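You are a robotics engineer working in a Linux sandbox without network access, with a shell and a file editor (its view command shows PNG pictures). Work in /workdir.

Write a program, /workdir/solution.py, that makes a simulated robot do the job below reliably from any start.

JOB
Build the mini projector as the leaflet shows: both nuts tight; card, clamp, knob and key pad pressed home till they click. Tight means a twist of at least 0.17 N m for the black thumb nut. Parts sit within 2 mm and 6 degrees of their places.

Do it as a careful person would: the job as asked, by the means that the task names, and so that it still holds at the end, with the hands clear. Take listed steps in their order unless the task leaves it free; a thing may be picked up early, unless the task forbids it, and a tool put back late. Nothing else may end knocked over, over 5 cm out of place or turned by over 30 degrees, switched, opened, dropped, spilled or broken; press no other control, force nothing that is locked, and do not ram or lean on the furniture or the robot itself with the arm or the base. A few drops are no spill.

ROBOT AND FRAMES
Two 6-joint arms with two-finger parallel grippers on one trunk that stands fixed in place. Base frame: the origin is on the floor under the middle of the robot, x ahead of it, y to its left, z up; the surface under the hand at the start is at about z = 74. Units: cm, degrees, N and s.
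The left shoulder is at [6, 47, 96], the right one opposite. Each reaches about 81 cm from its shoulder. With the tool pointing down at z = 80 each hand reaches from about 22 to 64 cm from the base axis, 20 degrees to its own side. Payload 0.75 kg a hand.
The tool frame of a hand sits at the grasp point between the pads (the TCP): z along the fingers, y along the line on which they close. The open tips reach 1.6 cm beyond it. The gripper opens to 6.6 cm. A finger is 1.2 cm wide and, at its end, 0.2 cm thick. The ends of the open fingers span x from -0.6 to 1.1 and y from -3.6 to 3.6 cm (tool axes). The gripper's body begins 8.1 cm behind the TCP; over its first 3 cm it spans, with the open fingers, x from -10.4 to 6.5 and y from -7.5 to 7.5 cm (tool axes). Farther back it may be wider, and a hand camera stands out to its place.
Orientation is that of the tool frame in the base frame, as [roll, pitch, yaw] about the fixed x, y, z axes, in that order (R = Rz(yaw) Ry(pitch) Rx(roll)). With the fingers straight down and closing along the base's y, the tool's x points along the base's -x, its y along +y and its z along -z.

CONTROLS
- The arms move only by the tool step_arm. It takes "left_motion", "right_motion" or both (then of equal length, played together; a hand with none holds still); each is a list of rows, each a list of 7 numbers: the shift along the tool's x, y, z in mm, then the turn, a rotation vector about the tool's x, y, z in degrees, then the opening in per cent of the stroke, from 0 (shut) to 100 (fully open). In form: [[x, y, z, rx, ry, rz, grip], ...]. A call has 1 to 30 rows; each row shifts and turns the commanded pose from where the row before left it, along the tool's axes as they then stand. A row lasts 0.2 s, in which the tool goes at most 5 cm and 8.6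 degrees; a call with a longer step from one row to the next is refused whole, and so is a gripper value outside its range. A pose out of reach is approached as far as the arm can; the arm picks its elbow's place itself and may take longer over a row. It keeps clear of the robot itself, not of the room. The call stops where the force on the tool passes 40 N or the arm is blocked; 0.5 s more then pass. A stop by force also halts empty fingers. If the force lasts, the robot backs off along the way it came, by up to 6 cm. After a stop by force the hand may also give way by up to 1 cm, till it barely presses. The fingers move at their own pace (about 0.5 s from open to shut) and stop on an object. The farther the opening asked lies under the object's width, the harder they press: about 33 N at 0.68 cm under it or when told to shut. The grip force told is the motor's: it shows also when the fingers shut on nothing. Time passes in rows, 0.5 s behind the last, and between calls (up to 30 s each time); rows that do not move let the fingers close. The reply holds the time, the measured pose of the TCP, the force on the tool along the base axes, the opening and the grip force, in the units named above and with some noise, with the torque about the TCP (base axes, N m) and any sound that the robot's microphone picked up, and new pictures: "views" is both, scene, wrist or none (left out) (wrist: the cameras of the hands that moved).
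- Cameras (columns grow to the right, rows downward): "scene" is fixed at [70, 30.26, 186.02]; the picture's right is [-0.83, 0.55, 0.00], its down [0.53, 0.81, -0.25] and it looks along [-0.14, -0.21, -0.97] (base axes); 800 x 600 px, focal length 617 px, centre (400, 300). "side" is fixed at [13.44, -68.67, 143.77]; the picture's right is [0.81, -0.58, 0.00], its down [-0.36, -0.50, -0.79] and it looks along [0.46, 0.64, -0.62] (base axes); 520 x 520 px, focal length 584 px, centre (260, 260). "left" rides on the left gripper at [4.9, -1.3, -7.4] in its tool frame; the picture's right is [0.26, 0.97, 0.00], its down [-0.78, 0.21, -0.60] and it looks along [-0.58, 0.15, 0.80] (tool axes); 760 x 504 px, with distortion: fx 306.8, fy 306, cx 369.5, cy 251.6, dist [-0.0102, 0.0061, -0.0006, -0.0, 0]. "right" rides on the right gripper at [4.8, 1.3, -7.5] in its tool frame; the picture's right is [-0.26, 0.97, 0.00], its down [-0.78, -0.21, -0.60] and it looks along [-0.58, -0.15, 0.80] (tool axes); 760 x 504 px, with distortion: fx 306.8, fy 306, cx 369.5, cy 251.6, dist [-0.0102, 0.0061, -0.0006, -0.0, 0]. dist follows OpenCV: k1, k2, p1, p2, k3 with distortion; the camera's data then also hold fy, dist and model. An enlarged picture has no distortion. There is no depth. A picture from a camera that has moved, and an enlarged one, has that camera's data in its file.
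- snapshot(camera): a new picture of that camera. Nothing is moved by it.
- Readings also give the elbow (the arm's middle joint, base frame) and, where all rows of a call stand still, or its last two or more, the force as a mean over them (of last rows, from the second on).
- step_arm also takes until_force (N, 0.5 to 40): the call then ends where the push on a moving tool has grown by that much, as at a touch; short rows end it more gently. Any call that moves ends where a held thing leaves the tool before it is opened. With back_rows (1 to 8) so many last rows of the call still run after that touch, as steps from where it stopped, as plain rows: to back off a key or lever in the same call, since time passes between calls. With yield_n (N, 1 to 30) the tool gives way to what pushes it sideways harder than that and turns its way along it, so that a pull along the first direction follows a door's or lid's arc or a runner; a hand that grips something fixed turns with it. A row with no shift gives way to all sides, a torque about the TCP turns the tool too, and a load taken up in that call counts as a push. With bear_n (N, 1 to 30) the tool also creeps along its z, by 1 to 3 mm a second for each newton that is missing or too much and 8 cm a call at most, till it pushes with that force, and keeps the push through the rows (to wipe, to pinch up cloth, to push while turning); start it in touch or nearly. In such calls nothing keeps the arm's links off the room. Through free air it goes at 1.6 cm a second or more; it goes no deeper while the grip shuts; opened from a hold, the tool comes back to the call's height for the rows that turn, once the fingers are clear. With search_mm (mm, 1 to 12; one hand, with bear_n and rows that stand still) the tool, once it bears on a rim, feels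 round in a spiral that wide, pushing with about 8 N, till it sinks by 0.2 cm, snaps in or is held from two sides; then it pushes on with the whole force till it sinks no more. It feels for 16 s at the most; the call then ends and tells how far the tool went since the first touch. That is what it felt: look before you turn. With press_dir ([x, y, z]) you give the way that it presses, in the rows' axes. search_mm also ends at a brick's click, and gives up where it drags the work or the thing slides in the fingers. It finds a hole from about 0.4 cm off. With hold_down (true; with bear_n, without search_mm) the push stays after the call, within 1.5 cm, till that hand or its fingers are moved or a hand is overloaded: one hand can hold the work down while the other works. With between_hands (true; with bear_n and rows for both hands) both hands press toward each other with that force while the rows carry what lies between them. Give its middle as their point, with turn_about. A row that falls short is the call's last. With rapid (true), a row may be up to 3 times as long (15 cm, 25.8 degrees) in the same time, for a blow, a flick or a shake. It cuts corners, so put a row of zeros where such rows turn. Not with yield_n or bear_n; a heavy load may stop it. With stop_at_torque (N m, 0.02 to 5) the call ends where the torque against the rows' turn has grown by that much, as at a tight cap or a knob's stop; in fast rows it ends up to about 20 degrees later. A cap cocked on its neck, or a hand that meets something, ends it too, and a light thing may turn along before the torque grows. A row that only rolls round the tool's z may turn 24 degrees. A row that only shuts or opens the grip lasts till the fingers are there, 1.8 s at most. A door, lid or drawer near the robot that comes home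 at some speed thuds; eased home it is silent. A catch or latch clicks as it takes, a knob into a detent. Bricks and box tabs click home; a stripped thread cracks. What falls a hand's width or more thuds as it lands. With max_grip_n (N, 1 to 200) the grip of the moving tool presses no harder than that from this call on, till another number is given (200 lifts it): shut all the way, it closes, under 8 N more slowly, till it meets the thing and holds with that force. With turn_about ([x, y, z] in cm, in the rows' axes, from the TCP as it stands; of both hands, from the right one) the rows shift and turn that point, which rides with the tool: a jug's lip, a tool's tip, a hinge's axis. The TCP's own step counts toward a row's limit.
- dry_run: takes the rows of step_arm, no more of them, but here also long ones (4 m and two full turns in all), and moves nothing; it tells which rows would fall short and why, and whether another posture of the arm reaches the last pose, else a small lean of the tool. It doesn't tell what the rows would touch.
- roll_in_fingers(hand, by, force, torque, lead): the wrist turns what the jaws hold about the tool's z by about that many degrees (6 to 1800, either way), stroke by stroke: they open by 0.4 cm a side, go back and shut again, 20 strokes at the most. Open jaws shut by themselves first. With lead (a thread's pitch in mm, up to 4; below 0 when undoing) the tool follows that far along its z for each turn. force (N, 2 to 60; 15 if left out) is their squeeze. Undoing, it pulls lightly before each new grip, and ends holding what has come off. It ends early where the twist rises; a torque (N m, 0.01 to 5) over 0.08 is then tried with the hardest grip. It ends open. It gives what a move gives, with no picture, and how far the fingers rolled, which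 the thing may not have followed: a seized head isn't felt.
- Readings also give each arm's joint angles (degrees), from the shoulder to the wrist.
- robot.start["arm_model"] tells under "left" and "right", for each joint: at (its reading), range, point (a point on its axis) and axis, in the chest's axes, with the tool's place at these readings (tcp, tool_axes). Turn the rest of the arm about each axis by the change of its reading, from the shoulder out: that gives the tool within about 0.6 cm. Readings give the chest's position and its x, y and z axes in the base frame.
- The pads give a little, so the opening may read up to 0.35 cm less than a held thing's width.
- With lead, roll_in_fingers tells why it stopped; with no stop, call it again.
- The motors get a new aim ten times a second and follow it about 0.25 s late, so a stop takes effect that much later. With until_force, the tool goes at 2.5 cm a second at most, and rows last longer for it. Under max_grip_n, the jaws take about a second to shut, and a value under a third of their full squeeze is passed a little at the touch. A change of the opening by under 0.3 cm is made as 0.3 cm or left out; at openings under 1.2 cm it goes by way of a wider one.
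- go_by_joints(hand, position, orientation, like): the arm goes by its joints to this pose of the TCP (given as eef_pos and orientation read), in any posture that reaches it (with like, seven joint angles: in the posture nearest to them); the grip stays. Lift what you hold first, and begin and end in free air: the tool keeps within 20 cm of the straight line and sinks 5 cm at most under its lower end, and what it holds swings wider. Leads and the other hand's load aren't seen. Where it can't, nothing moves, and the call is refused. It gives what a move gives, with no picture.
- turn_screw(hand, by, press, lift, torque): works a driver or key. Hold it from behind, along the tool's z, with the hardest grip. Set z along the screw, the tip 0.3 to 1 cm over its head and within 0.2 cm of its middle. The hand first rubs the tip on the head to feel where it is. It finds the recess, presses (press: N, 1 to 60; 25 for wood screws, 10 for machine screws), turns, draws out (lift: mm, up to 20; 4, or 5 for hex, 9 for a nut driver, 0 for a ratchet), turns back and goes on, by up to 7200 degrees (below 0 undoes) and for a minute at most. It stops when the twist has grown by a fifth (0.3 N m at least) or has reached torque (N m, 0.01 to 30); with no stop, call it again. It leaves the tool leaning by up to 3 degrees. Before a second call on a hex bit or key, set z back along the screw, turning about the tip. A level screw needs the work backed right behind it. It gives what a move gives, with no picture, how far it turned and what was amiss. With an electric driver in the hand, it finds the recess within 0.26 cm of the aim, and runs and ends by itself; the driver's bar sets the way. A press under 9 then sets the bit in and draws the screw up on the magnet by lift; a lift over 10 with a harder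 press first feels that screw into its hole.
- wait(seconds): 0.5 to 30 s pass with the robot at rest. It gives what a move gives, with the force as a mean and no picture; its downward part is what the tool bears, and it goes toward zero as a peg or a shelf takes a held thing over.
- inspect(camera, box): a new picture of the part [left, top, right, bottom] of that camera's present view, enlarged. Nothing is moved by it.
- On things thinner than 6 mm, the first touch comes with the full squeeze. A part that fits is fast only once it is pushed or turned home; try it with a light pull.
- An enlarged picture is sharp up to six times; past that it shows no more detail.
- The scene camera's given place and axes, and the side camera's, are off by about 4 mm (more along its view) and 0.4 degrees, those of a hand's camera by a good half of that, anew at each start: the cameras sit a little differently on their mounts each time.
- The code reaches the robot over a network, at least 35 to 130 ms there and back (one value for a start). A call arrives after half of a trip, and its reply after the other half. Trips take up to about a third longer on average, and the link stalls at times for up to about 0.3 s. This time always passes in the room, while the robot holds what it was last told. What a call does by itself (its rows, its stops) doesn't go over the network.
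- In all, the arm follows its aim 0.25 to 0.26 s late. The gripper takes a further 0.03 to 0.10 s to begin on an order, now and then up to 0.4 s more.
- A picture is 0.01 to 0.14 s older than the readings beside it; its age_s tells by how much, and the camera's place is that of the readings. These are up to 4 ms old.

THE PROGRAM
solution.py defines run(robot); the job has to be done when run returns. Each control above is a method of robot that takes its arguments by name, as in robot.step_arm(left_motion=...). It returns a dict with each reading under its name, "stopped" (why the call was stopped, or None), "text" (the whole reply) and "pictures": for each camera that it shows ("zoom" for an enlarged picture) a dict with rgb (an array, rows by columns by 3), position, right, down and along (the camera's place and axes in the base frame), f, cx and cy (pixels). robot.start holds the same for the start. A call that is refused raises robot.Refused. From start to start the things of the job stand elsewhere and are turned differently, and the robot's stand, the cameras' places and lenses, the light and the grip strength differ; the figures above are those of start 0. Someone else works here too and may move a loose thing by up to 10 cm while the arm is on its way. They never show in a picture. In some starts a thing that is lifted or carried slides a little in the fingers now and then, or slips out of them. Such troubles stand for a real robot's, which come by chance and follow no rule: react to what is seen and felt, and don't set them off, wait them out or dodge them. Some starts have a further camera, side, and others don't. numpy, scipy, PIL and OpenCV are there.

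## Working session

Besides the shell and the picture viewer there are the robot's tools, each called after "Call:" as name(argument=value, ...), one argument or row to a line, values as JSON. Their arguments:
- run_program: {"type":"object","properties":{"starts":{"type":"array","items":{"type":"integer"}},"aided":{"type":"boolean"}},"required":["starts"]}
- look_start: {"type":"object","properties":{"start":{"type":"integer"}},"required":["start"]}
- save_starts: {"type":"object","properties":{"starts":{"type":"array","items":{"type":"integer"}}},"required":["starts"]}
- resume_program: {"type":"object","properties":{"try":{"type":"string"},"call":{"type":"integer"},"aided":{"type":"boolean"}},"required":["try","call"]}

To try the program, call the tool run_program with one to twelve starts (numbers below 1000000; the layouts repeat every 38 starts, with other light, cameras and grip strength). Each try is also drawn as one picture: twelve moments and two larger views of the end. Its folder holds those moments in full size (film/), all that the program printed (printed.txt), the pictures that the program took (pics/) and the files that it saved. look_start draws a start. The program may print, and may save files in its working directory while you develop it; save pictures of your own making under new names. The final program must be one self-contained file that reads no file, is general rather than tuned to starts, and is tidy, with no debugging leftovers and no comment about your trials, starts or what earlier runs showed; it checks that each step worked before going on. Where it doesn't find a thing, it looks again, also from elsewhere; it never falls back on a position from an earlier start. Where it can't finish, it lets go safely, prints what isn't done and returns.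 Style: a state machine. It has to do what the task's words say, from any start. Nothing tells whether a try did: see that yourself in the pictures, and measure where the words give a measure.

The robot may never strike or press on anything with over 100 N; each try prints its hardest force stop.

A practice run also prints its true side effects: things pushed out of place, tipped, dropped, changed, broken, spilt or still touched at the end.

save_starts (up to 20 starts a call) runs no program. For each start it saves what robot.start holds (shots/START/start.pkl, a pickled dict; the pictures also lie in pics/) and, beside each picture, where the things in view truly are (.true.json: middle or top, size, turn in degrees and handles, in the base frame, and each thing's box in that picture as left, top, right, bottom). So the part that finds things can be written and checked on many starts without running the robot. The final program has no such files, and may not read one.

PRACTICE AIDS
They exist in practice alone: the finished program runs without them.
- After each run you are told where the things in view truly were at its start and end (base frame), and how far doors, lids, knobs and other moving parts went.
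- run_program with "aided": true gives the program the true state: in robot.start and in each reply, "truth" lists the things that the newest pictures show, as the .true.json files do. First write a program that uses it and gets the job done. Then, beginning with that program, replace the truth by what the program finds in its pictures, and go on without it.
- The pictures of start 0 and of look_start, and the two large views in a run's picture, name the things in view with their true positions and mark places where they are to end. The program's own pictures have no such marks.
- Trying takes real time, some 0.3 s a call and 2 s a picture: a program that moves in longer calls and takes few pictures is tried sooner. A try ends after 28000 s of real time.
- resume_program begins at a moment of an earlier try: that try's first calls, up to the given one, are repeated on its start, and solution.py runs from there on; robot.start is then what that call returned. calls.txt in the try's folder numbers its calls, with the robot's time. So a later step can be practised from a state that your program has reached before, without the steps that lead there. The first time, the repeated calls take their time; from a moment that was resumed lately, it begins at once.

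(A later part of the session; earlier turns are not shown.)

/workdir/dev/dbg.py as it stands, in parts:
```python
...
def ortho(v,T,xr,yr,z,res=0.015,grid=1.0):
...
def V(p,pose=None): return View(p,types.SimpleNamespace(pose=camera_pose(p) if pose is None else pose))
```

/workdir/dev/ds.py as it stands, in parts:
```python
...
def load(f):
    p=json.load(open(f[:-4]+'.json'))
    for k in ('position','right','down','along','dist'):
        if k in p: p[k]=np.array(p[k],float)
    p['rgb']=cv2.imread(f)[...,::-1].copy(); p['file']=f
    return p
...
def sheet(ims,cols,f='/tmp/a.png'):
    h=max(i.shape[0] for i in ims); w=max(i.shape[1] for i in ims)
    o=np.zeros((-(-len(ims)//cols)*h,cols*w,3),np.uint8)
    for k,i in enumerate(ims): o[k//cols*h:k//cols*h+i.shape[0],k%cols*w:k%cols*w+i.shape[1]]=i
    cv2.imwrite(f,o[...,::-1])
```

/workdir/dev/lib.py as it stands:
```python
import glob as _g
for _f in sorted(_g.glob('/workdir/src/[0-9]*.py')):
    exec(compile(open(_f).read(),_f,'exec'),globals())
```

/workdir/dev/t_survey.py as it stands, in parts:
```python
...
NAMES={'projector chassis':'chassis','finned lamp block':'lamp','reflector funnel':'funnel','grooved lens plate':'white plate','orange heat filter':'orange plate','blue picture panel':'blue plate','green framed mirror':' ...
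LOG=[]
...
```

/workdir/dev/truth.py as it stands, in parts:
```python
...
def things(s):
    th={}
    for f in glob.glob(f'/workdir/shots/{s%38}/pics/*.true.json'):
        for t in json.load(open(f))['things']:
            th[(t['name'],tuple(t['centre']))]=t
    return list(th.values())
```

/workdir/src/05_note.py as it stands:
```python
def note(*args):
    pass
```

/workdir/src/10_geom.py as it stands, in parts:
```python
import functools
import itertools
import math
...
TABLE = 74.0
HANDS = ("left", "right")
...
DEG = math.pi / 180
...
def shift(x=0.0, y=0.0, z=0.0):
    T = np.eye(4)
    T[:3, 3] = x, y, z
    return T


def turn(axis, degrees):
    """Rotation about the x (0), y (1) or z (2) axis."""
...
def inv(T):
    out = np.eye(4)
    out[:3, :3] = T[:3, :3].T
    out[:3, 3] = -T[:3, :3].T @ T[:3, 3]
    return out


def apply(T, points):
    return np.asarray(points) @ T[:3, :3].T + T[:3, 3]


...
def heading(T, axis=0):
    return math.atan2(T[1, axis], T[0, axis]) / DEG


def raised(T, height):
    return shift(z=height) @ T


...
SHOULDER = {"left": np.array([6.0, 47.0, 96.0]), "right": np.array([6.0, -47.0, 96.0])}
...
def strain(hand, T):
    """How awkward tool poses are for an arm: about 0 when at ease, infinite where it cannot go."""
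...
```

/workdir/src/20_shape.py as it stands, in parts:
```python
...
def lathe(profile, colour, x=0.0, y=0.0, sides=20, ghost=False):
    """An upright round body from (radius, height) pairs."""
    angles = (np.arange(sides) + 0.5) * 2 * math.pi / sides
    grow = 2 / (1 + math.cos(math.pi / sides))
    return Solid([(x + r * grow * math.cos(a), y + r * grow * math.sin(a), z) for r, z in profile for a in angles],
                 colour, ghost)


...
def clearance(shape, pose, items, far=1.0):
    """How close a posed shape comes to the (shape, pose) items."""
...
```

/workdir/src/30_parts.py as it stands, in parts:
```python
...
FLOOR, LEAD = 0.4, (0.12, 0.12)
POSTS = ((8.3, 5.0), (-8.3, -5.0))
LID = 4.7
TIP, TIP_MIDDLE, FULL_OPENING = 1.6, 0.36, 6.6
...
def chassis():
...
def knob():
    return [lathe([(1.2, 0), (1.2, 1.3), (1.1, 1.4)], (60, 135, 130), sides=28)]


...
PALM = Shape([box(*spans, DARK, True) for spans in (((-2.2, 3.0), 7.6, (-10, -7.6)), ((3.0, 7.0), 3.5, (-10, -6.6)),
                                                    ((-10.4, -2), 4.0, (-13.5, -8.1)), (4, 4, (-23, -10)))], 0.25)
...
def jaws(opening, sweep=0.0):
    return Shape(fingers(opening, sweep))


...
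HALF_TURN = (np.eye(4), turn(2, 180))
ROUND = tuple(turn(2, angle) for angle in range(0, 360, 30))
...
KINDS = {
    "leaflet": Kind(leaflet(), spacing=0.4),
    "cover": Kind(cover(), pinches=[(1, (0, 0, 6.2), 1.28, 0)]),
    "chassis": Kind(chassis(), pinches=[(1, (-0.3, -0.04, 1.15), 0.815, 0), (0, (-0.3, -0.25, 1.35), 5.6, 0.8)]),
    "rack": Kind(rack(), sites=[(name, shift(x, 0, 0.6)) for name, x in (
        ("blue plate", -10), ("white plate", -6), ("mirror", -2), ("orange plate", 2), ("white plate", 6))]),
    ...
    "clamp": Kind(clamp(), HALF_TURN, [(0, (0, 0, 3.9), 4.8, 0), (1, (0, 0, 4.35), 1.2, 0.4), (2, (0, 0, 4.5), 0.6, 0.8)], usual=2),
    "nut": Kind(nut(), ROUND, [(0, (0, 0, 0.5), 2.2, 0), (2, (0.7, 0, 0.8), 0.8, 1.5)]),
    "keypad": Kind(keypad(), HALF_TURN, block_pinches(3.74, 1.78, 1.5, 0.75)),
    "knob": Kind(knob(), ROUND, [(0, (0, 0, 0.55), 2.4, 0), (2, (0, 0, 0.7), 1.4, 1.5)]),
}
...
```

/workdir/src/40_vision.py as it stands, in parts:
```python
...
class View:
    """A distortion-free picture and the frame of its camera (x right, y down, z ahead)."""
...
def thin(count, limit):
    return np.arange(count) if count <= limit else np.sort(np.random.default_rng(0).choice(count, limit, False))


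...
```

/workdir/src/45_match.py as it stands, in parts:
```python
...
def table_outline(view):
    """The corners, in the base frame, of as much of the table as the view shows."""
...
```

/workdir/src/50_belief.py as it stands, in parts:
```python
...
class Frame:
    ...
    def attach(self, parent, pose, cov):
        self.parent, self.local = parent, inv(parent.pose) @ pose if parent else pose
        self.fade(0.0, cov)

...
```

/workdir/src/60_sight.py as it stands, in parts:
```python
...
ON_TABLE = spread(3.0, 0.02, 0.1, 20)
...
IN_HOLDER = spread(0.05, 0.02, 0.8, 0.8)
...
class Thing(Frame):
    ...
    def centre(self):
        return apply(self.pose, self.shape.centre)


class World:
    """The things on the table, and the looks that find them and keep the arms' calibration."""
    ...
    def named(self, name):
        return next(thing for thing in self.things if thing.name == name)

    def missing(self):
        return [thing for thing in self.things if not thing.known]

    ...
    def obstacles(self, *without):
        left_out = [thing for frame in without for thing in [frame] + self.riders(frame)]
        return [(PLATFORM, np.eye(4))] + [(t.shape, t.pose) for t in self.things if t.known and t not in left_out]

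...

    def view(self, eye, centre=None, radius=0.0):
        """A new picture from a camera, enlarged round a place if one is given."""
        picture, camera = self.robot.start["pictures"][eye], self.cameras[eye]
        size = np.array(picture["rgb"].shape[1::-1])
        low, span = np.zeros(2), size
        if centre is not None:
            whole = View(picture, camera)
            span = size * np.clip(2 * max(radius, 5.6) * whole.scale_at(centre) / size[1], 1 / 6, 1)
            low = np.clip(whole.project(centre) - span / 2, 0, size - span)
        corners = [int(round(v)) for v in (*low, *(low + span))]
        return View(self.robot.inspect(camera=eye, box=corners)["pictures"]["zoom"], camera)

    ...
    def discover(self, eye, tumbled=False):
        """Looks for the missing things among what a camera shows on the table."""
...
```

View /tmp/b.png

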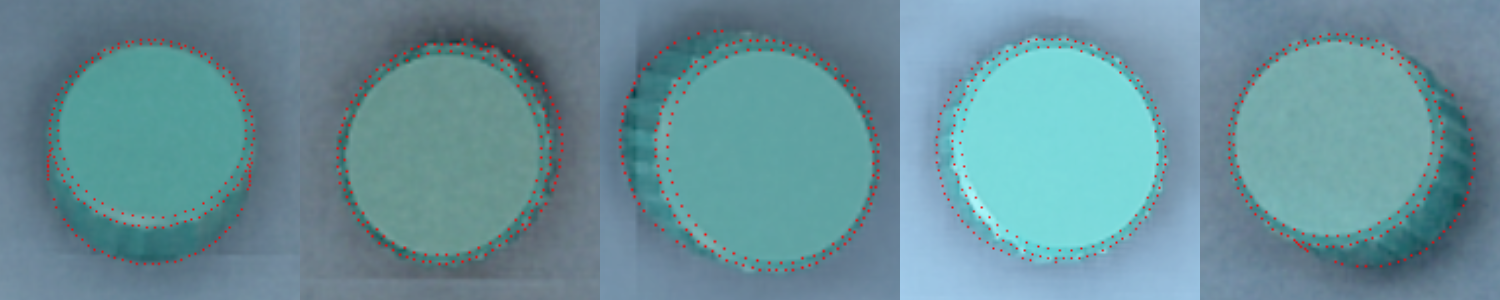

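```bash
cd /workdir; python - <<'E'
p='src/30_parts.py'; s=open(p).read()
s=s.replace("[lathe([(1.2, 0), (1.2, 1.3), (1.1, 1.4)]","[lathe([(1.36, 0), (1.36, 1.27), (1.23, 1.4)]").replace("(0, (0, 0, 0.55), 2.4, 0)","(0, (0, 0, 0.6), 2.72, 0)")
s=s.replace("(0, (0, 0, 0.5), 2.2, 0)","(0, (0, 0, 0.7), 2.2, 0)")
s+='''

Step = collections.namedtuple("Step", "name host seat depth finish")


def step(name, x, y, z, depth, finish=None, yaw=0, host="chassis"):
    """A part's seat in its host's frame, and how far it slides down its guides."""
    return Step(name, host, shift(x, y, z) @ turn(2, yaw), depth, finish)


LEAFLET_STEPS = (
    step("board", -2.9, -3.5, 0.88, 0.8),
    step("speaker", 1.3, -3.5, FLOOR, 0.68),
    step("card", -0.4, 1.1, 0.21, 0.72, "click", host="board"),
    step("funnel", -4.74, 2.4, FLOOR, 0.68),
    step("lamp", -7.7, 2.4, FLOOR, 0.98),
    step("orange plate", -1.0, 2.4, FLOOR, 1.6),
    step("white plate", -2.4, 2.4, FLOOR, 1.6),
    step("white plate", 1.8, 2.4, FLOOR, 1.6),
    step("blue plate", 0.4, 2.4, FLOOR, 1.6),
    step("fan", -6.6, -3.3, FLOOR, 1.18),
    step("mirror", 5.8, 2.4, FLOOR, 1.6, yaw=45),
    step("lens", 5.8, -4.7, 1.25, 1.3),
    step("clamp", 5.8, -2.1, FLOOR, 0.89, "click"),
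    step("cover", 0, 0, 1.2, 1.5),
    step("nut", *POSTS[0], LID, 1.2, "screw", host="cover"),
    step("nut", *POSTS[1], LID, 1.2, "screw", host="cover"),
    step("keypad", -3.0, 3.9, LID, 0.47, "click", host="cover"),
    step("knob", 5.8, -3.4, LID, 0.9, "click", host="cover"),
)
'''
open(p,'w').write(s)
p='src/10_geom.py'; s=open(p).read()
s=s.replace("import functools\n","import collections\nimport functools\n"); open(p,'w').write(s)
p='src/60_sight.py'; s=open(p).read()
s=s.replace('''    def view(self, eye,''','''    def room(self, points, *without):
        """How far places on the table (... x 2) are from every thing and from the table's edge."""
        points = np.concatenate([points, np.zeros(points.shape[:-1] + (1,))], -1)
        sides = ConvexHull(self.table).equations
        room = -(points[..., :2] @ sides[:, :2].T + sides[:, 2]).max(-1) - 1
        for shape, pose in self.obstacles(*without):
            points[..., 2] = apply(pose, shape.centre)[2]
            outside = np.abs(apply(inv(pose), points) - shape.centre) - (shape.high - shape.centre)
            room = np.minimum(room, np.linalg.norm(np.maximum(outside, 0), axis=-1))
        return room

    def view(self, eye,''')
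open(p,'w').write(s)
E
cat > src/70_plan.py <<'E'


# ---------------------------------------------------------------- choosing grips, hands and places

TRAVEL_HEIGHT = TABLE + 9.0
LEANS = (0, 12, 25, 37, 45, 53, 65, 78)
PINCH = np.array([TIP_MIDDLE, 0.0, TIP - 0.15])
HAND_CORNERS = np.array([(-0.143, 0, TIP + 0.1), (0.855, 0, TIP + 0.1), (3.6, 0, -4.2), (7.6, 0, -5.9), (-11.2, 0, -7.3)])
REGRASP = 2.0

Leg = collections.namedtuple("Leg", "hand index grip width spare goal final")


@functools.lru_cache(maxsize=None)
def grips_of(name):
    """Tool poses in a kind's own frame, with the width between the fingers and a cost for each."""
    kind, grips = KINDS[name], []
    closing = (turn(2, 90), np.eye(4), turn(0, 90))
    point = PINCH * (0, 1, 1) if name == "nut" else PINCH
    for axis, middle, width, cost in kind.pinches:
        spins = ROUND[:6] if kind.twins is ROUND else kind.twins[:2] if name == "lens" else [np.eye(4)]
        for spin, quarter, lean, flip in itertools.product(spins, range(0, 360, 90), LEANS, HALF_TURN):
            grips.append((spin @ shift(*middle) @ closing[axis] @ turn(1, quarter + lean) @ flip @ shift(*-point), width, cost))
    return tuple(map(np.array, zip(*grips)))


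def lift_for(shape, pose):
    """How far a thing has to be lifted to pass over all others."""
    return max(5.0, TRAVEL_HEIGHT - apply(pose, shape.vertices)[:, 2].min())


def grip_costs(name, poses):
    """What it costs each hand to hold a kind of thing at these poses with each grip, and to lift it from there."""
    grips, _, extra = grips_of(name)
    rows = np.einsum("nk,gkj->ngj", poses[:, 2], grips)
    clear = (rows[..., :3] @ HAND_CORNERS.T).min(2) + rows[..., 3] > TABLE
    n, g = np.nonzero(clear & (np.abs(rows[..., 1]) < 0.3) & (rows[..., 2] < -0.55))
    low = poses[n] @ grips[g]
    high = low.copy()
    high[:, 2, 3] += np.maximum(5.0, TRAVEL_HEIGHT - (poses[:, 2, :3] @ KINDS[name].shape.vertices.T).min(1) - poses[:, 2, 3])[n]
    costs = np.full((2,) + clear.shape, np.inf, np.float32)
    for h, hand in enumerate(HANDS):
        costs[h, n, g] = np.maximum(strain(hand, low), strain(hand, high)) + extra[g]
    return costs


def seat_costs(step, poses):
    """Grip costs at a seat: a nut is held straight, and what is pressed home nearly so."""
    upright = -np.einsum("nk,gk->ng", poses[:, 2, :3], grips_of(step.name)[0][:, :3, 2])
    penalty = {"screw": np.where(upright > 0.995, 0, np.inf), "click": 6 * (1 - upright)}.get(step.finish, 2 * (1 - upright))
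    return grip_costs(step.name, poses) + penalty.astype(np.float32)


class Planner:
    """Finds how to bring a thing to its goal, setting it down to take it anew where one grip will not do."""

    def __init__(self, world):
        self.world, self.shunned = world, collections.Counter()

    def stations(self, thing, rests, pitch=4.0, yaws=12):
        """Free poses on the table, and the room round each."""
        spots = np.array([shift(x, y) for x in np.arange(24, 60, pitch) for y in np.arange(-36, 46, pitch)])
        spots = spots[self.world.room(spots[:, :2, 3], thing) > (6 if thing.kind.large else 3)]
        turns = np.array([turn(2, 360 * k / yaws) @ rest for rest in rests for k in range(yaws)])
        poses = (spots[:, None] @ turns).reshape(-1, 4, 4)
        counts = np.ceil((thing.shape.high - thing.shape.low) / 2.5).astype(int) + 1
        grid = np.array(list(itertools.product(*map(np.linspace, thing.shape.low, thing.shape.high, counts))))
        grid = grid[grid[:, 2] == grid[0, 2]] if thing.kind.large else grid[[0, -1]][list(itertools.product((0, 1), repeat=3)), range(3)]
        room = self.world.room(np.einsum("nij,kj->nki", poses[:, :2, :3], grid) + poses[:, None, :2, 3], thing).min(1)
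        return poses[room > 1.2], room[room > 1.2]

    def tightness(self, thing, pose, grip, width, spare):
        """The least gap between the hand and anything else on its way straight down to this grip."""
        shape, tool = jaws(round(width + 0.1, 2), spare), pose @ grip
        near = [(s, T) for s, T in self.world.obstacles(thing) if np.linalg.norm(apply(T, s.centre) - tool[:3, 3]) < s.radius + 22]
        least = 0.6
        for height in (0, 0.8, 1.6, 3, 5, 8):
            if clearance(shape, raised(tool, height), [(thing.shape, pose)], 0.1) < -0.02:
                return -1.0
            least = min(clearance(shape, raised(tool, height), near, least), clearance(PALM, raised(tool, height), near, least + 0.4) - 0.4)
            if least < 0:
                break
        return least

    def check(self, thing, pose, index, seat):
        """The cost of the tight room for a grip at a pose, and how much wider than the thing the fingers may open."""
        grips, widths, _ = grips_of(thing.name)
        options = []
        for spare, cost in ((0.5, 0),) if seat else ((min(1.6, FULL_OPENING - widths[index]), 0), (0.8, 0.5)):
            least = self.tightness(thing, pose, grips[index], widths[index], round(spare, 1))
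            options.append((np.inf if least < 0.02 else cost + 2 * max(0, 1 - least / (0.25 if seat else 0.5)), spare))
            if options[-1][0] < 0.5:
                break
        return min(options)

    def search(self, thing, goals, goal_costs, worth, stations, tolls):
        """The cheapest chain of at most three carries; grips are tested for room only once they are chosen."""
        nodes = np.concatenate([thing.pose[None], goals, stations])
        costs = np.concatenate([grip_costs(thing.name, thing.pose[None]), goal_costs, grip_costs(thing.name, stations)], 1)
        for (shunned, hand, index), times in self.shunned.items():
            costs[HANDS.index(hand), :, index if shunned is thing else []] += 0.8 * times
        usable = np.flatnonzero(np.isfinite(costs).any((0, 1)))
        costs, ends, checked = costs[..., usable], 1 + len(goals), {}
        tolls = np.r_[np.full(ends, np.inf), tolls]
        for _ in range(250 if len(usable) else 0):
            values = [np.r_[np.inf, worth, np.full(len(stations), np.inf)].astype(np.float32)]
            onward = [costs + values[0][:, None]]
            for _ in range(2 if len(stations) else 0):
                values.append(np.minimum(values[-1], (costs + onward[-1].min(1)[:, None]).min((0, 2)) + tolls).astype(np.float32))
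                onward.append(costs + values[-1][:, None])
            route, node = [], 0
            while onward and not 0 < node < ends:
                table = onward.pop()
                totals = costs[:, node] + table.min(1)
                h, g = np.unravel_index(totals.argmin(), totals.shape)
                route.append((h, g, node, table[h, :, g].argmin(), totals.min()))
                node = route[-1][3]
            if not np.isfinite(route[0][4]):
                break
            fresh = {(n, g) for _, g, a, b, _ in route for n in (a, b)} - set(checked)
            for n, g in fresh:
                checked[n, g] = self.check(thing, nodes[n], usable[g], 0 < n < ends)
                costs[:, n, g] += checked[n, g][0]
            if not fresh:
                grips, widths, _ = grips_of(thing.name)
                return route[0][4], [Leg(HANDS[h], usable[g], grips[usable[g]], widths[usable[g]], checked[a, g][1], nodes[b], b < ends)
                                     for h, g, a, b, _ in route]
        return np.inf, []

    def route(self, thing, goals, goal_costs, worth):
        """The cost and the legs of a plan, trying places to set the thing down only if need be."""
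        rests = thing.kind.rests
        lying = min(rests, key=lambda rest: min(np.linalg.norm(rest[2, :3] - (thing.pose @ T)[2, :3]) for T in thing.kind.twins))
        best = self.search(thing, goals, goal_costs, worth, np.zeros((0, 4, 4)), [])
        for choice, enough in (([rests[0]] + [lying] * (lying is not rests[0]), 1.5 * REGRASP + min(worth)), (rests, 1e3)):
            if best[0] > enough:
                stations, room = self.stations(thing, choice, 4.0 if len(choice) < 3 else 6.0)
                standing = np.where(stations[:, 2, 2] > 0.9, 0.5 * (thing.shape.high[:2].min() < 0.7), 0.2)
                tolls = REGRASP + standing + np.maximum(0, 1 - room / 4)
                best = min(best, self.search(thing, goals, goal_costs, worth, stations, tolls), key=lambda plan: plan[0])
        return best

    def to_seat(self, thing, step, host):
        goals = host.pose @ step.seat @ np.array(thing.kind.twins)
        return self.route(thing, goals, seat_costs(step, goals), np.zeros(len(goals)))

    def bench_costs(self, poses, steps):
        """How awkward the steps would be with the chassis at each of these poses."""
        seats, total = {"chassis": np.eye(4)}, np.maximum(0, 34 - poses[:, 0, 3]) / 6
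        for step in LEAFLET_STEPS:
            seats[step.name] = seats[step.host] @ step.seat
            if step in steps:
                thing = self.world.named(step.name)
                turns = ROUND[:1] if thing.kind.twins is ROUND else thing.kind.twins[:1]
                at_seat = seat_costs(step, poses @ seats[step.name] @ turns[0]).min(2)
                fetch = grip_costs(step.name, thing.pose[None]).min((1, 2)) if thing.known else np.zeros(2)
                fetch = np.minimum(fetch - fetch.min(), REGRASP) if np.isfinite(fetch).any() else np.zeros(2)
                total = total + np.minimum((at_seat + fetch[:, None]).min(0), 30)
        return total

    def to_bench(self, chassis):
        """A plan to set the empty chassis where the hands reach all its seats best; no legs if it stands well."""
        poses, room = self.stations(chassis, chassis.kind.rests, 2.0, 24)
        now = self.bench_costs(chassis.pose[None], LEAFLET_STEPS)[0]
        near = np.flatnonzero((poses[:, 0, 3] < 50) & (np.abs(poses[:, 1, 3] - 8) < 24))
        poses, room = (v[near[thin(len(near), 900)]] for v in (poses, room))
        if not len(poses):
            return now, []
        worth = self.bench_costs(poses, LEAFLET_STEPS) + 2 * np.maximum(0, 1 - room / 3)
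        best = np.argsort(worth)[:150]
        cost, legs = self.search(chassis, poses[best], grip_costs("chassis", poses[best]), worth[best], np.zeros((0, 4, 4)), [])
        note("bench", now, worth.min(), cost)
        return (cost, legs) if cost + 2 < now else (now, [])
E
cat > dev/t_plan.py <<'E'
from t_survey import *
RN={v:k for k,v in NAMES.items()}
def truth_world(s):
    st=pickle.load(open(f'/workdir/shots/{s}/start.pkl','rb')); r=types.SimpleNamespace(start=st); w=World(r); v=View(st['pictures']['scene'],w.cameras['scene'])
    w.table=cv2.convexHull(table_outline(v).astype(np.float32))[:,0]
    for t in things(s):
        x=next(x for x in w.missing() if x.name==NAMES[t['name']]); rest=x.kind.rests[1 if t['tilt']>45 else 0]
        P=turn(2,t['yaw'])@rest; P[2,3]+=t['foot_top_z'][0]-74; P=shift(*(np.array(t['centre'])-apply(P,x.shape.centre))[:2])@P; x.attach(None,P,ON_TABLE); x.known=True
    for h,c,T in (('rack','mirror',shift(2,0,-.6)),('stand','card',shift(z=-.5))):
        x=w.named(h); x.attach(None,w.named(c).pose@T,ON_TABLE); x.known=True
    f=f'/workdir/data/rest{s}.pkl'
    import os
    if not os.path.exists(f):
        w.view=lambda eye,c=None,r=0:View(st['pictures'][eye],w.cameras[eye]); w.discover('scene')
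        pickle.dump([(i,t.pose) for i,t in enumerate(w.things) if t.known and (t.name in('leaflet','cradle','keypad','knob') or t is w.things[-1])],open(f,'wb'))
    for i,P in pickle.load(open(f,'rb')): w.things[i].attach(None,P,ON_TABLE); w.things[i].known=True
    return w
def dry(s,verbose=False):
    w=truth_world(s); p=Planner(w); c=w.named('chassis'); t0=time.time(); LOG.clear(); out=[]
    cost,legs=p.to_bench(c); b=[a for a in LOG if a[0]=='bench']
    if legs: c.local=legs[-1].goal
    out.append('%d bench %.0f %s (%.0f,%.0f,%.0f) %.1fs'%(s,cost,'moved' if legs else 'stay',*c.pose[:2,3],heading(c.pose),time.time()-t0)); n=0
    for st in LEAFLET_STEPS:
        host=w.named(st.host); x=next((x for x in w.things if x.name==st.name and not x.seated and x.known),None)
        if x is None: continue
        cost,legs=p.to_seat(x,st,host); n+=len(legs)
        if verbose or cost>5: out.append('%s %.1f %s'%(st.name,cost,'+'.join('%s%.0f'%(l.hand[0],math.acos(min(1,-(l.goal@l.grip)[2,2]))/DEG) for l in legs)))
        x.attach(host,host.pose@st.seat,IN_HOLDER); x.seated=True
    print(' | '.join(out),'| legs',n,'%.0fs'%(time.time()-t0),[t.name for t in w.missing()] if verbose else '',flush=True)
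if __name__=='__main__':
    for s in eval(sys.argv[1]): dry(s,len(sys.argv)>2)
E
cd dev; export OMP_NUM_THREADS=1 OPENBLAS_NUM_THREADS=1; python t_plan.py 0,3,7 v
```

```text
Traceback (most recent call last):
  File "/workdir/dev/t_plan.py", line 31, in <module>
    for s in eval(sys.argv[1]): dry(s,len(sys.argv)>2)
                                ~~~^^^^^^^^^^^^^^^^^^^
  File "/workdir/dev/t_plan.py", line 20, in dry
    cost,legs=p.to_bench(c); b=[a for a in LOG if a[0]=='bench']
              ~~~~~~~~~~^^^
  File "/workdir/src/70_plan.py", line 164, in to_bench
    now = self.bench_costs(chassis.pose[None], LEAFLET_STEPS)[0]
          ~~~~~~~~~~~~~~~~^^^^^^^^^^^^^^^^^^^^^^^^^^^^^^^^^^^
  File "/workdir/src/70_plan.py", line 152, in bench_costs
    if step in steps:
       ^^^^^^^^^^^^^
ValueError: The truth value of an array with more than one element is ambiguous. Use a.any() or a.all()
```

```bash
cd /workdir; python - <<'E'
p='src/70_plan.py'; s=open(p).read()
a=s.index("    def bench_costs"); b=s.index("    def to_bench")
s=s[:a]+'''    def bench_costs(self, poses):
        """How awkward the leaflet's steps would be with the chassis at each of these poses."""
        seats, total = {"chassis": np.eye(4)}, np.maximum(0, 34 - poses[:, 0, 3]) / 6
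        for step in LEAFLET_STEPS:
            seats[step.name] = seats[step.host] @ step.seat
            thing = self.world.named(step.name)
            fetch = np.minimum(grip_costs(step.name, thing.pose[None]).min((1, 2)), 9) if thing.known else np.zeros(2)
            fetch = np.minimum(fetch - fetch.min(), REGRASP)
            total = total + np.minimum((seat_costs(step, poses @ seats[step.name], 0.45).min(2) + fetch[:, None]).min(0), 30)
        return total

'''+s[b:]
s=s.replace(", LEAFLET_STEPS)",")")
s=s.replace("def grip_costs(name, poses):","def grip_costs(name, poses, most=9.0):").replace("(rows[..., 2] < -0.55))","(rows[..., 2] < -0.55) & (extra < most))")
s=s.replace("def seat_costs(step, poses):","def seat_costs(step, poses, most=9.0):").replace("grip_costs(step.name, poses) + pen","grip_costs(step.name, poses, most) + pen")
s=s.replace("thin(len(near), 900)","thin(len(near), 600)")
open(p,'w').write(s)
E
cd dev; export OMP_NUM_THREADS=1 OPENBLAS_NUM_THREADS=1; python t_plan.py 0,3,7 v
```

```text
0 bench 7 moved (34,8,-90) 1.5s | board 0.1 l0 | speaker 0.1 l0 | card 0.0 l0 | funnel 0.0 l0 | lamp 0.0 l0 | orange plate 0.0 l0 | white plate 0.3 l0 | white plate 0.0 l0 | blue plate 0.3 l0 | fan 2.6 l25 | mirror 0.0 l0 | lens 1.6 r0 | clamp 6.1 r45+r0 | cover 4.4 r25+r25 | nut 0.9 r0 | nut inf  | keypad 7.7 r37+l12 | knob 0.1 r0 | legs 20 5s []
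3 bench 2 moved (36,4,-120) 1.0s | board 0.0 l0 | speaker 0.0 l0 | card 0.3 l0 | funnel 0.0 l0 | lamp 0.0 l0 | orange plate 0.0 l0 | white plate 0.4 l0 | white plate 0.1 l0 | blue plate 0.4 l0 | fan 1.2 l0 | mirror 0.3 l12 | lens 3.2 l0 | clamp 8.8 l12+l45+l0 | cover 0.5 r12 | nut 3.0 r25+r0 | nut inf  | legs 18 6s ['cradle', 'keypad', 'knob']
7 bench 5 moved (38,-0,-90) 1.1s | board inf  | speaker 0.2 l0 | card 0.0 l0 | funnel 0.1 l0 | lamp 0.0 l0 | orange plate 0.5 l12 | white plate 0.9 l12 | white plate 0.7 l12 | blue plate 1.5 l12 | fan 1.2 l0 | mirror 4.9 l12 | lens 1.6 r0 | clamp inf  | cover 1.2 r25 | nut 9.1 l37+r37+r0 | keypad 8.1 r37+r12 | knob 0.0 r0 | legs 18 3s ['cradle', 'nut']
```

```bash
cd /workdir/dev; export OMP_NUM_THREADS=1 OPENBLAS_NUM_THREADS=1; sed -i 's/cost>5:/cost>9:/' t_plan.py; (python t_plan.py "range(0,19)" > /tmp/p1 &  python t_plan.py "range(19,38)" > /tmp/p2; wait); cat /tmp/p1 /tmp/p2
```

```text
0 bench 7 moved (34,8,-90) 1.5s | nut inf  | legs 20 5s 
1 bench 3 stay (32,19,-86) 0.6s | lens inf  | clamp inf  | nut inf  | legs 18 6s 
2 bench 6 moved (44,14,180) 0.7s | legs 23 2s 
3 bench 2 moved (36,4,-120) 1.1s | nut inf  | legs 18 7s 
4 bench 4 moved (34,4,-120) 1.1s | nut inf  | legs 19 8s 
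5 bench 8 moved (40,4,-105) 1.0s | clamp 9.8 r25+r53 | nut inf  | nut inf  | legs 19 4s 
6 bench 10 moved (46,14,30) 0.7s | lens inf  | cover inf  | legs 20 3s 
7 bench 5 moved (38,-0,-90) 1.2s | board inf  | clamp inf  | nut 9.1 l37+r37+r0 | legs 18 4s 
8 bench 10 moved (42,-0,-90) 1.4s | legs 23 4s 
9 bench 9 stay (47,16,-1) 0.4s | cover 11.4 r37+l45 | legs 23 2s 
10 bench 9 stay (37,13,173) 0.8s | clamp inf  | nut inf  | legs 20 4s 
11 bench 10 moved (48,18,-135) 0.5s | cover inf  | legs 22 2s 
12 bench 59 moved (48,-0,120) 0.2s | clamp 9.4 r0+l53+l12 | cover inf  | nut inf  | legs 23 3s 
13 bench 94 stay (52,-2,-176) 0.2s | board inf  | fan inf  | lens inf  | nut inf  | keypad inf  | legs 20 3s 
14 bench 5 moved (36,2,-120) 1.3s | lens inf  | clamp 10.4 r12+r53+r0 | nut inf  | legs 18 7s 
15 bench 6 moved (40,2,-105) 0.4s | legs 23 2s 
16 bench 12 moved (36,-12,-75) 0.4s | legs 23 2s 
17 bench 19 moved (46,-6,-75) 0.3s | speaker inf  | cover inf  | legs 19 2s 
18 bench 44 moved (48,8,-45) 0.3s | lens inf  | clamp 11.4 l12+l45+r25 | cover inf  | nut inf  | legs 21 2s 
19 bench 3 moved (36,4,-105) 1.0s | clamp 10.1 l12+l53+l0 | nut inf  | legs 22 9s 
20 bench 1 moved (34,6,-120) 0.8s | clamp 10.8 l37+r45+r0 | nut inf  | legs 21 9s 
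21 bench 3 moved (34,6,-105) 0.9s | nut inf  | keypad inf  | knob inf  | legs 16 11s 
22 bench 3 moved (34,-2,-60) 1.2s | legs 20 3s 
23 bench 4 stay (28,6,-63) 0.3s | lens inf  | clamp 15.1 r45+r45+r0 | nut inf  | legs 18 6s 
24 bench 323 stay (58,5,-172) 0.5s | card inf  | funnel inf  | lamp inf  | orange plate inf  | white plate inf  | white plate 9.4 l12+l45 | blue plate inf  | fan inf  | lens inf  | cover 10.3 r37+l45 | nut inf  | keypad inf  | legs 11 6s 
25 bench 30 stay (40,10,-72) 0.3s | lens inf  | cover inf  | nut inf  | legs 17 3s 
26 bench 7 moved (40,6,-120) 0.8s | board inf  | lens inf  | legs 19 3s 
27 bench 6 stay (26,11,-106) 0.5s | lens 15.6 r12+l45+l37 | legs 25 4s 
28 bench 6 moved (38,2,-90) 0.4s | clamp 9.9 r12+r45+r0 | nut inf  | legs 20 6s 
29 bench 15 moved (44,-4,-90) 0.6s | legs 21 2s 
30 bench 10 moved (42,2,-105) 0.4s | lens inf  | clamp inf  | legs 20 2s 
31 bench 2 moved (32,0,-75) 1.5s | nut inf  | legs 18 4s 
32 bench 5 moved (48,20,180) 0.5s | cover 13.6 r45+l45 | legs 21 1s 
33 bench 6 stay (45,19,-90) 1.2s | knob inf  | legs 20 4s 
34 bench 14 moved (44,6,30) 0.5s | legs 24 2s 
35 bench 14 moved (44,2,-105) 0.7s | lens inf  | legs 22 3s 
36 bench 5 moved (36,2,-90) 1.1s | nut inf  | legs 19 8s 
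37 bench 5 stay (29,11,84) 0.4s | clamp 9.1 r12+l45 | legs 21 1s 
```

```bash
cd /workdir/dev; export OMP_NUM_THREADS=1 OPENBLAS_NUM_THREADS=1; cat > t_diag.py <<'E'
from t_plan import *
for s in eval(sys.argv[1]):
    w=truth_world(s); p=Planner(w); out=[]
    for x in w.things:
        if not x.known or not x.kind.pinches: continue
        C=grip_costs(x.name,x.pose[None])[:,0]; order=[(h,g) for h,g in zip(*np.unravel_index(np.argsort(C.ravel()),C.shape)) if np.isfinite(C[h,g])]
        best=np.inf
        for h,g in order[:40]:
            if C[h,g]>best: break
            best=min(best,C[h,g]+p.check(x,x.pose,g,False)[0])
        if best>6: out.append('%s %.1f (%.0f,%.0f) y%.0f d%.0f n%d'%(x.name,best,*x.centre[:2],heading(x.pose),min(np.linalg.norm((x.centre-SHOULDER[h])[:2]) for h in HANDS),len(order)))
    if out: print(s,' | '.join(out),'  leaf %.0f,%.0f'%tuple(w.named('leaflet').pose[:2,3]))
E
python t_diag.py "range(38)"
```

```text
0 keypad inf (56,-1) y100 d68 n3   leaf 64,10
1 lens inf (22,1) y134 d49 n55 | nut inf (20,9) y-101 d41 n104 | nut inf (69,44) y14 d63 n16   leaf 61,16
2 keypad inf (74,46) y8 d68 n3   leaf 70,5
5 nut inf (58,-0) y139 d70 n2 | nut inf (59,-1) y-2 d71 n1   leaf 67,10
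6 cover inf (62,-27) y-74 d60 n0 | lens inf (64,3) y1 d72 n0   leaf 75,-3
7 board inf (70,12) y61 d73 n0 | clamp inf (62,-1) y-121 d72 n0   leaf 78,14
10 clamp inf (20,6) y85 d43 n46 | nut inf (65,-10) y3 d69 n0   leaf 57,16
11 cover inf (62,-24) y-77 d61 n0   leaf 70,12
13 board inf (66,9) y-158 d71 n0 | lens inf (68,-9) y-72 d73 n1 | nut inf (74,-9) y-3 d78 n0   leaf 77,7
14 lens inf (55,-7) y-56 d64 n7   leaf 63,5
17 cover inf (67,-30) y-80 d63 n0 | speaker inf (64,-4) y15 d72 n0   leaf 70,5
18 lens inf (66,8) y135 d72 n0   leaf 75,8
21 knob inf (21,4) y-3 d45 n146   leaf 62,9
23 lens inf (23,-26) y-167 d27 n32   leaf 60,-2
24 chassis inf (58,5) y-172 d67 n1   leaf 71,-1
25 cover inf (69,-23) y104 d68 n0 | lens inf (66,4) y-117 d74 n0   leaf 76,19
26 board inf (21,36) y-34 d18 n18 | lens inf (21,14) y-7 d36 n34   leaf 61,6
30 lens inf (57,-5) y-85 d66 n10   leaf 67,3
35 lens inf (24,-4) y161 d46 n31   leaf 64,-9
36 keypad inf (59,1) y67 d70 n3   leaf 70,2
```

```bash
cd /workdir/dev; export OMP_NUM_THREADS=1 OPENBLAS_NUM_THREADS=1; cat > /tmp/t.py <<'E'
import sys; sys.path.insert(0,'/workdir/dev')
from dbg import *
ims=[]
for s in (13,24,25,18,12,17):
    st=pickle.load(open(f'/workdir/shots/{s}/start.pkl','rb')); v=V(st['pictures']['scene'])
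    im=ortho(v,turn(2,-90),(-62,48),(15,90),75,0.2,10); 
    for y in (47,-47):
        for R in (59,70,76): cv2.circle(im,(int((-y+62)/.2),int((90-6)/.2)),int(R/.2),(255,255,0),1)
    ims.append(im)
sheet(ims,3)
print([(j['range']) for j in st['arm_model']['left']['joints']] if 'joints' in st['arm_model']['left'] else st['arm_model']['left'])
E
python /tmp/t.py
```

```text
{'at': [61.21, 22.3, 0.0, 58.45, 0.12, 100.46, 61.08], 'range': [[-175.0, 175.0], [-104.0, 70.0], [0.0, 0.0], [2.0, 178.0], [-175.0, 175.0], [-105.0, 126.0], [-175.0, 175.0]], 'point': [[6.0, 47.0, -4.8], [6.0, 47.0, 0.0], [6.0, 47.0, 0.0], [14.13, 32.2, 25.5], [23.64, 14.89, 28.71], [28.39, 6.24, 30.32], [28.27, 6.43, 19.85]], 'axis': [[0.0, 0.0, -1.0], [0.8764, 0.4816, 0.0], [0.0, 0.0, 0.0], [0.8764, 0.4816, 0.0], [-0.4753, 0.865, -0.1608], [0.8766, 0.4813, -0.0021], [0.0119, -0.0174, 0.9998]], 'slides': [False, False, False, False, False, False, False], 'tcp': [28.16, 6.59, 10.35], 'tool_axes': [[-0.9999, 0.0017, 0.0112], [0.0019, 0.9998, 0.0173], [-0.0111, 0.0174, -0.9998]]}
```

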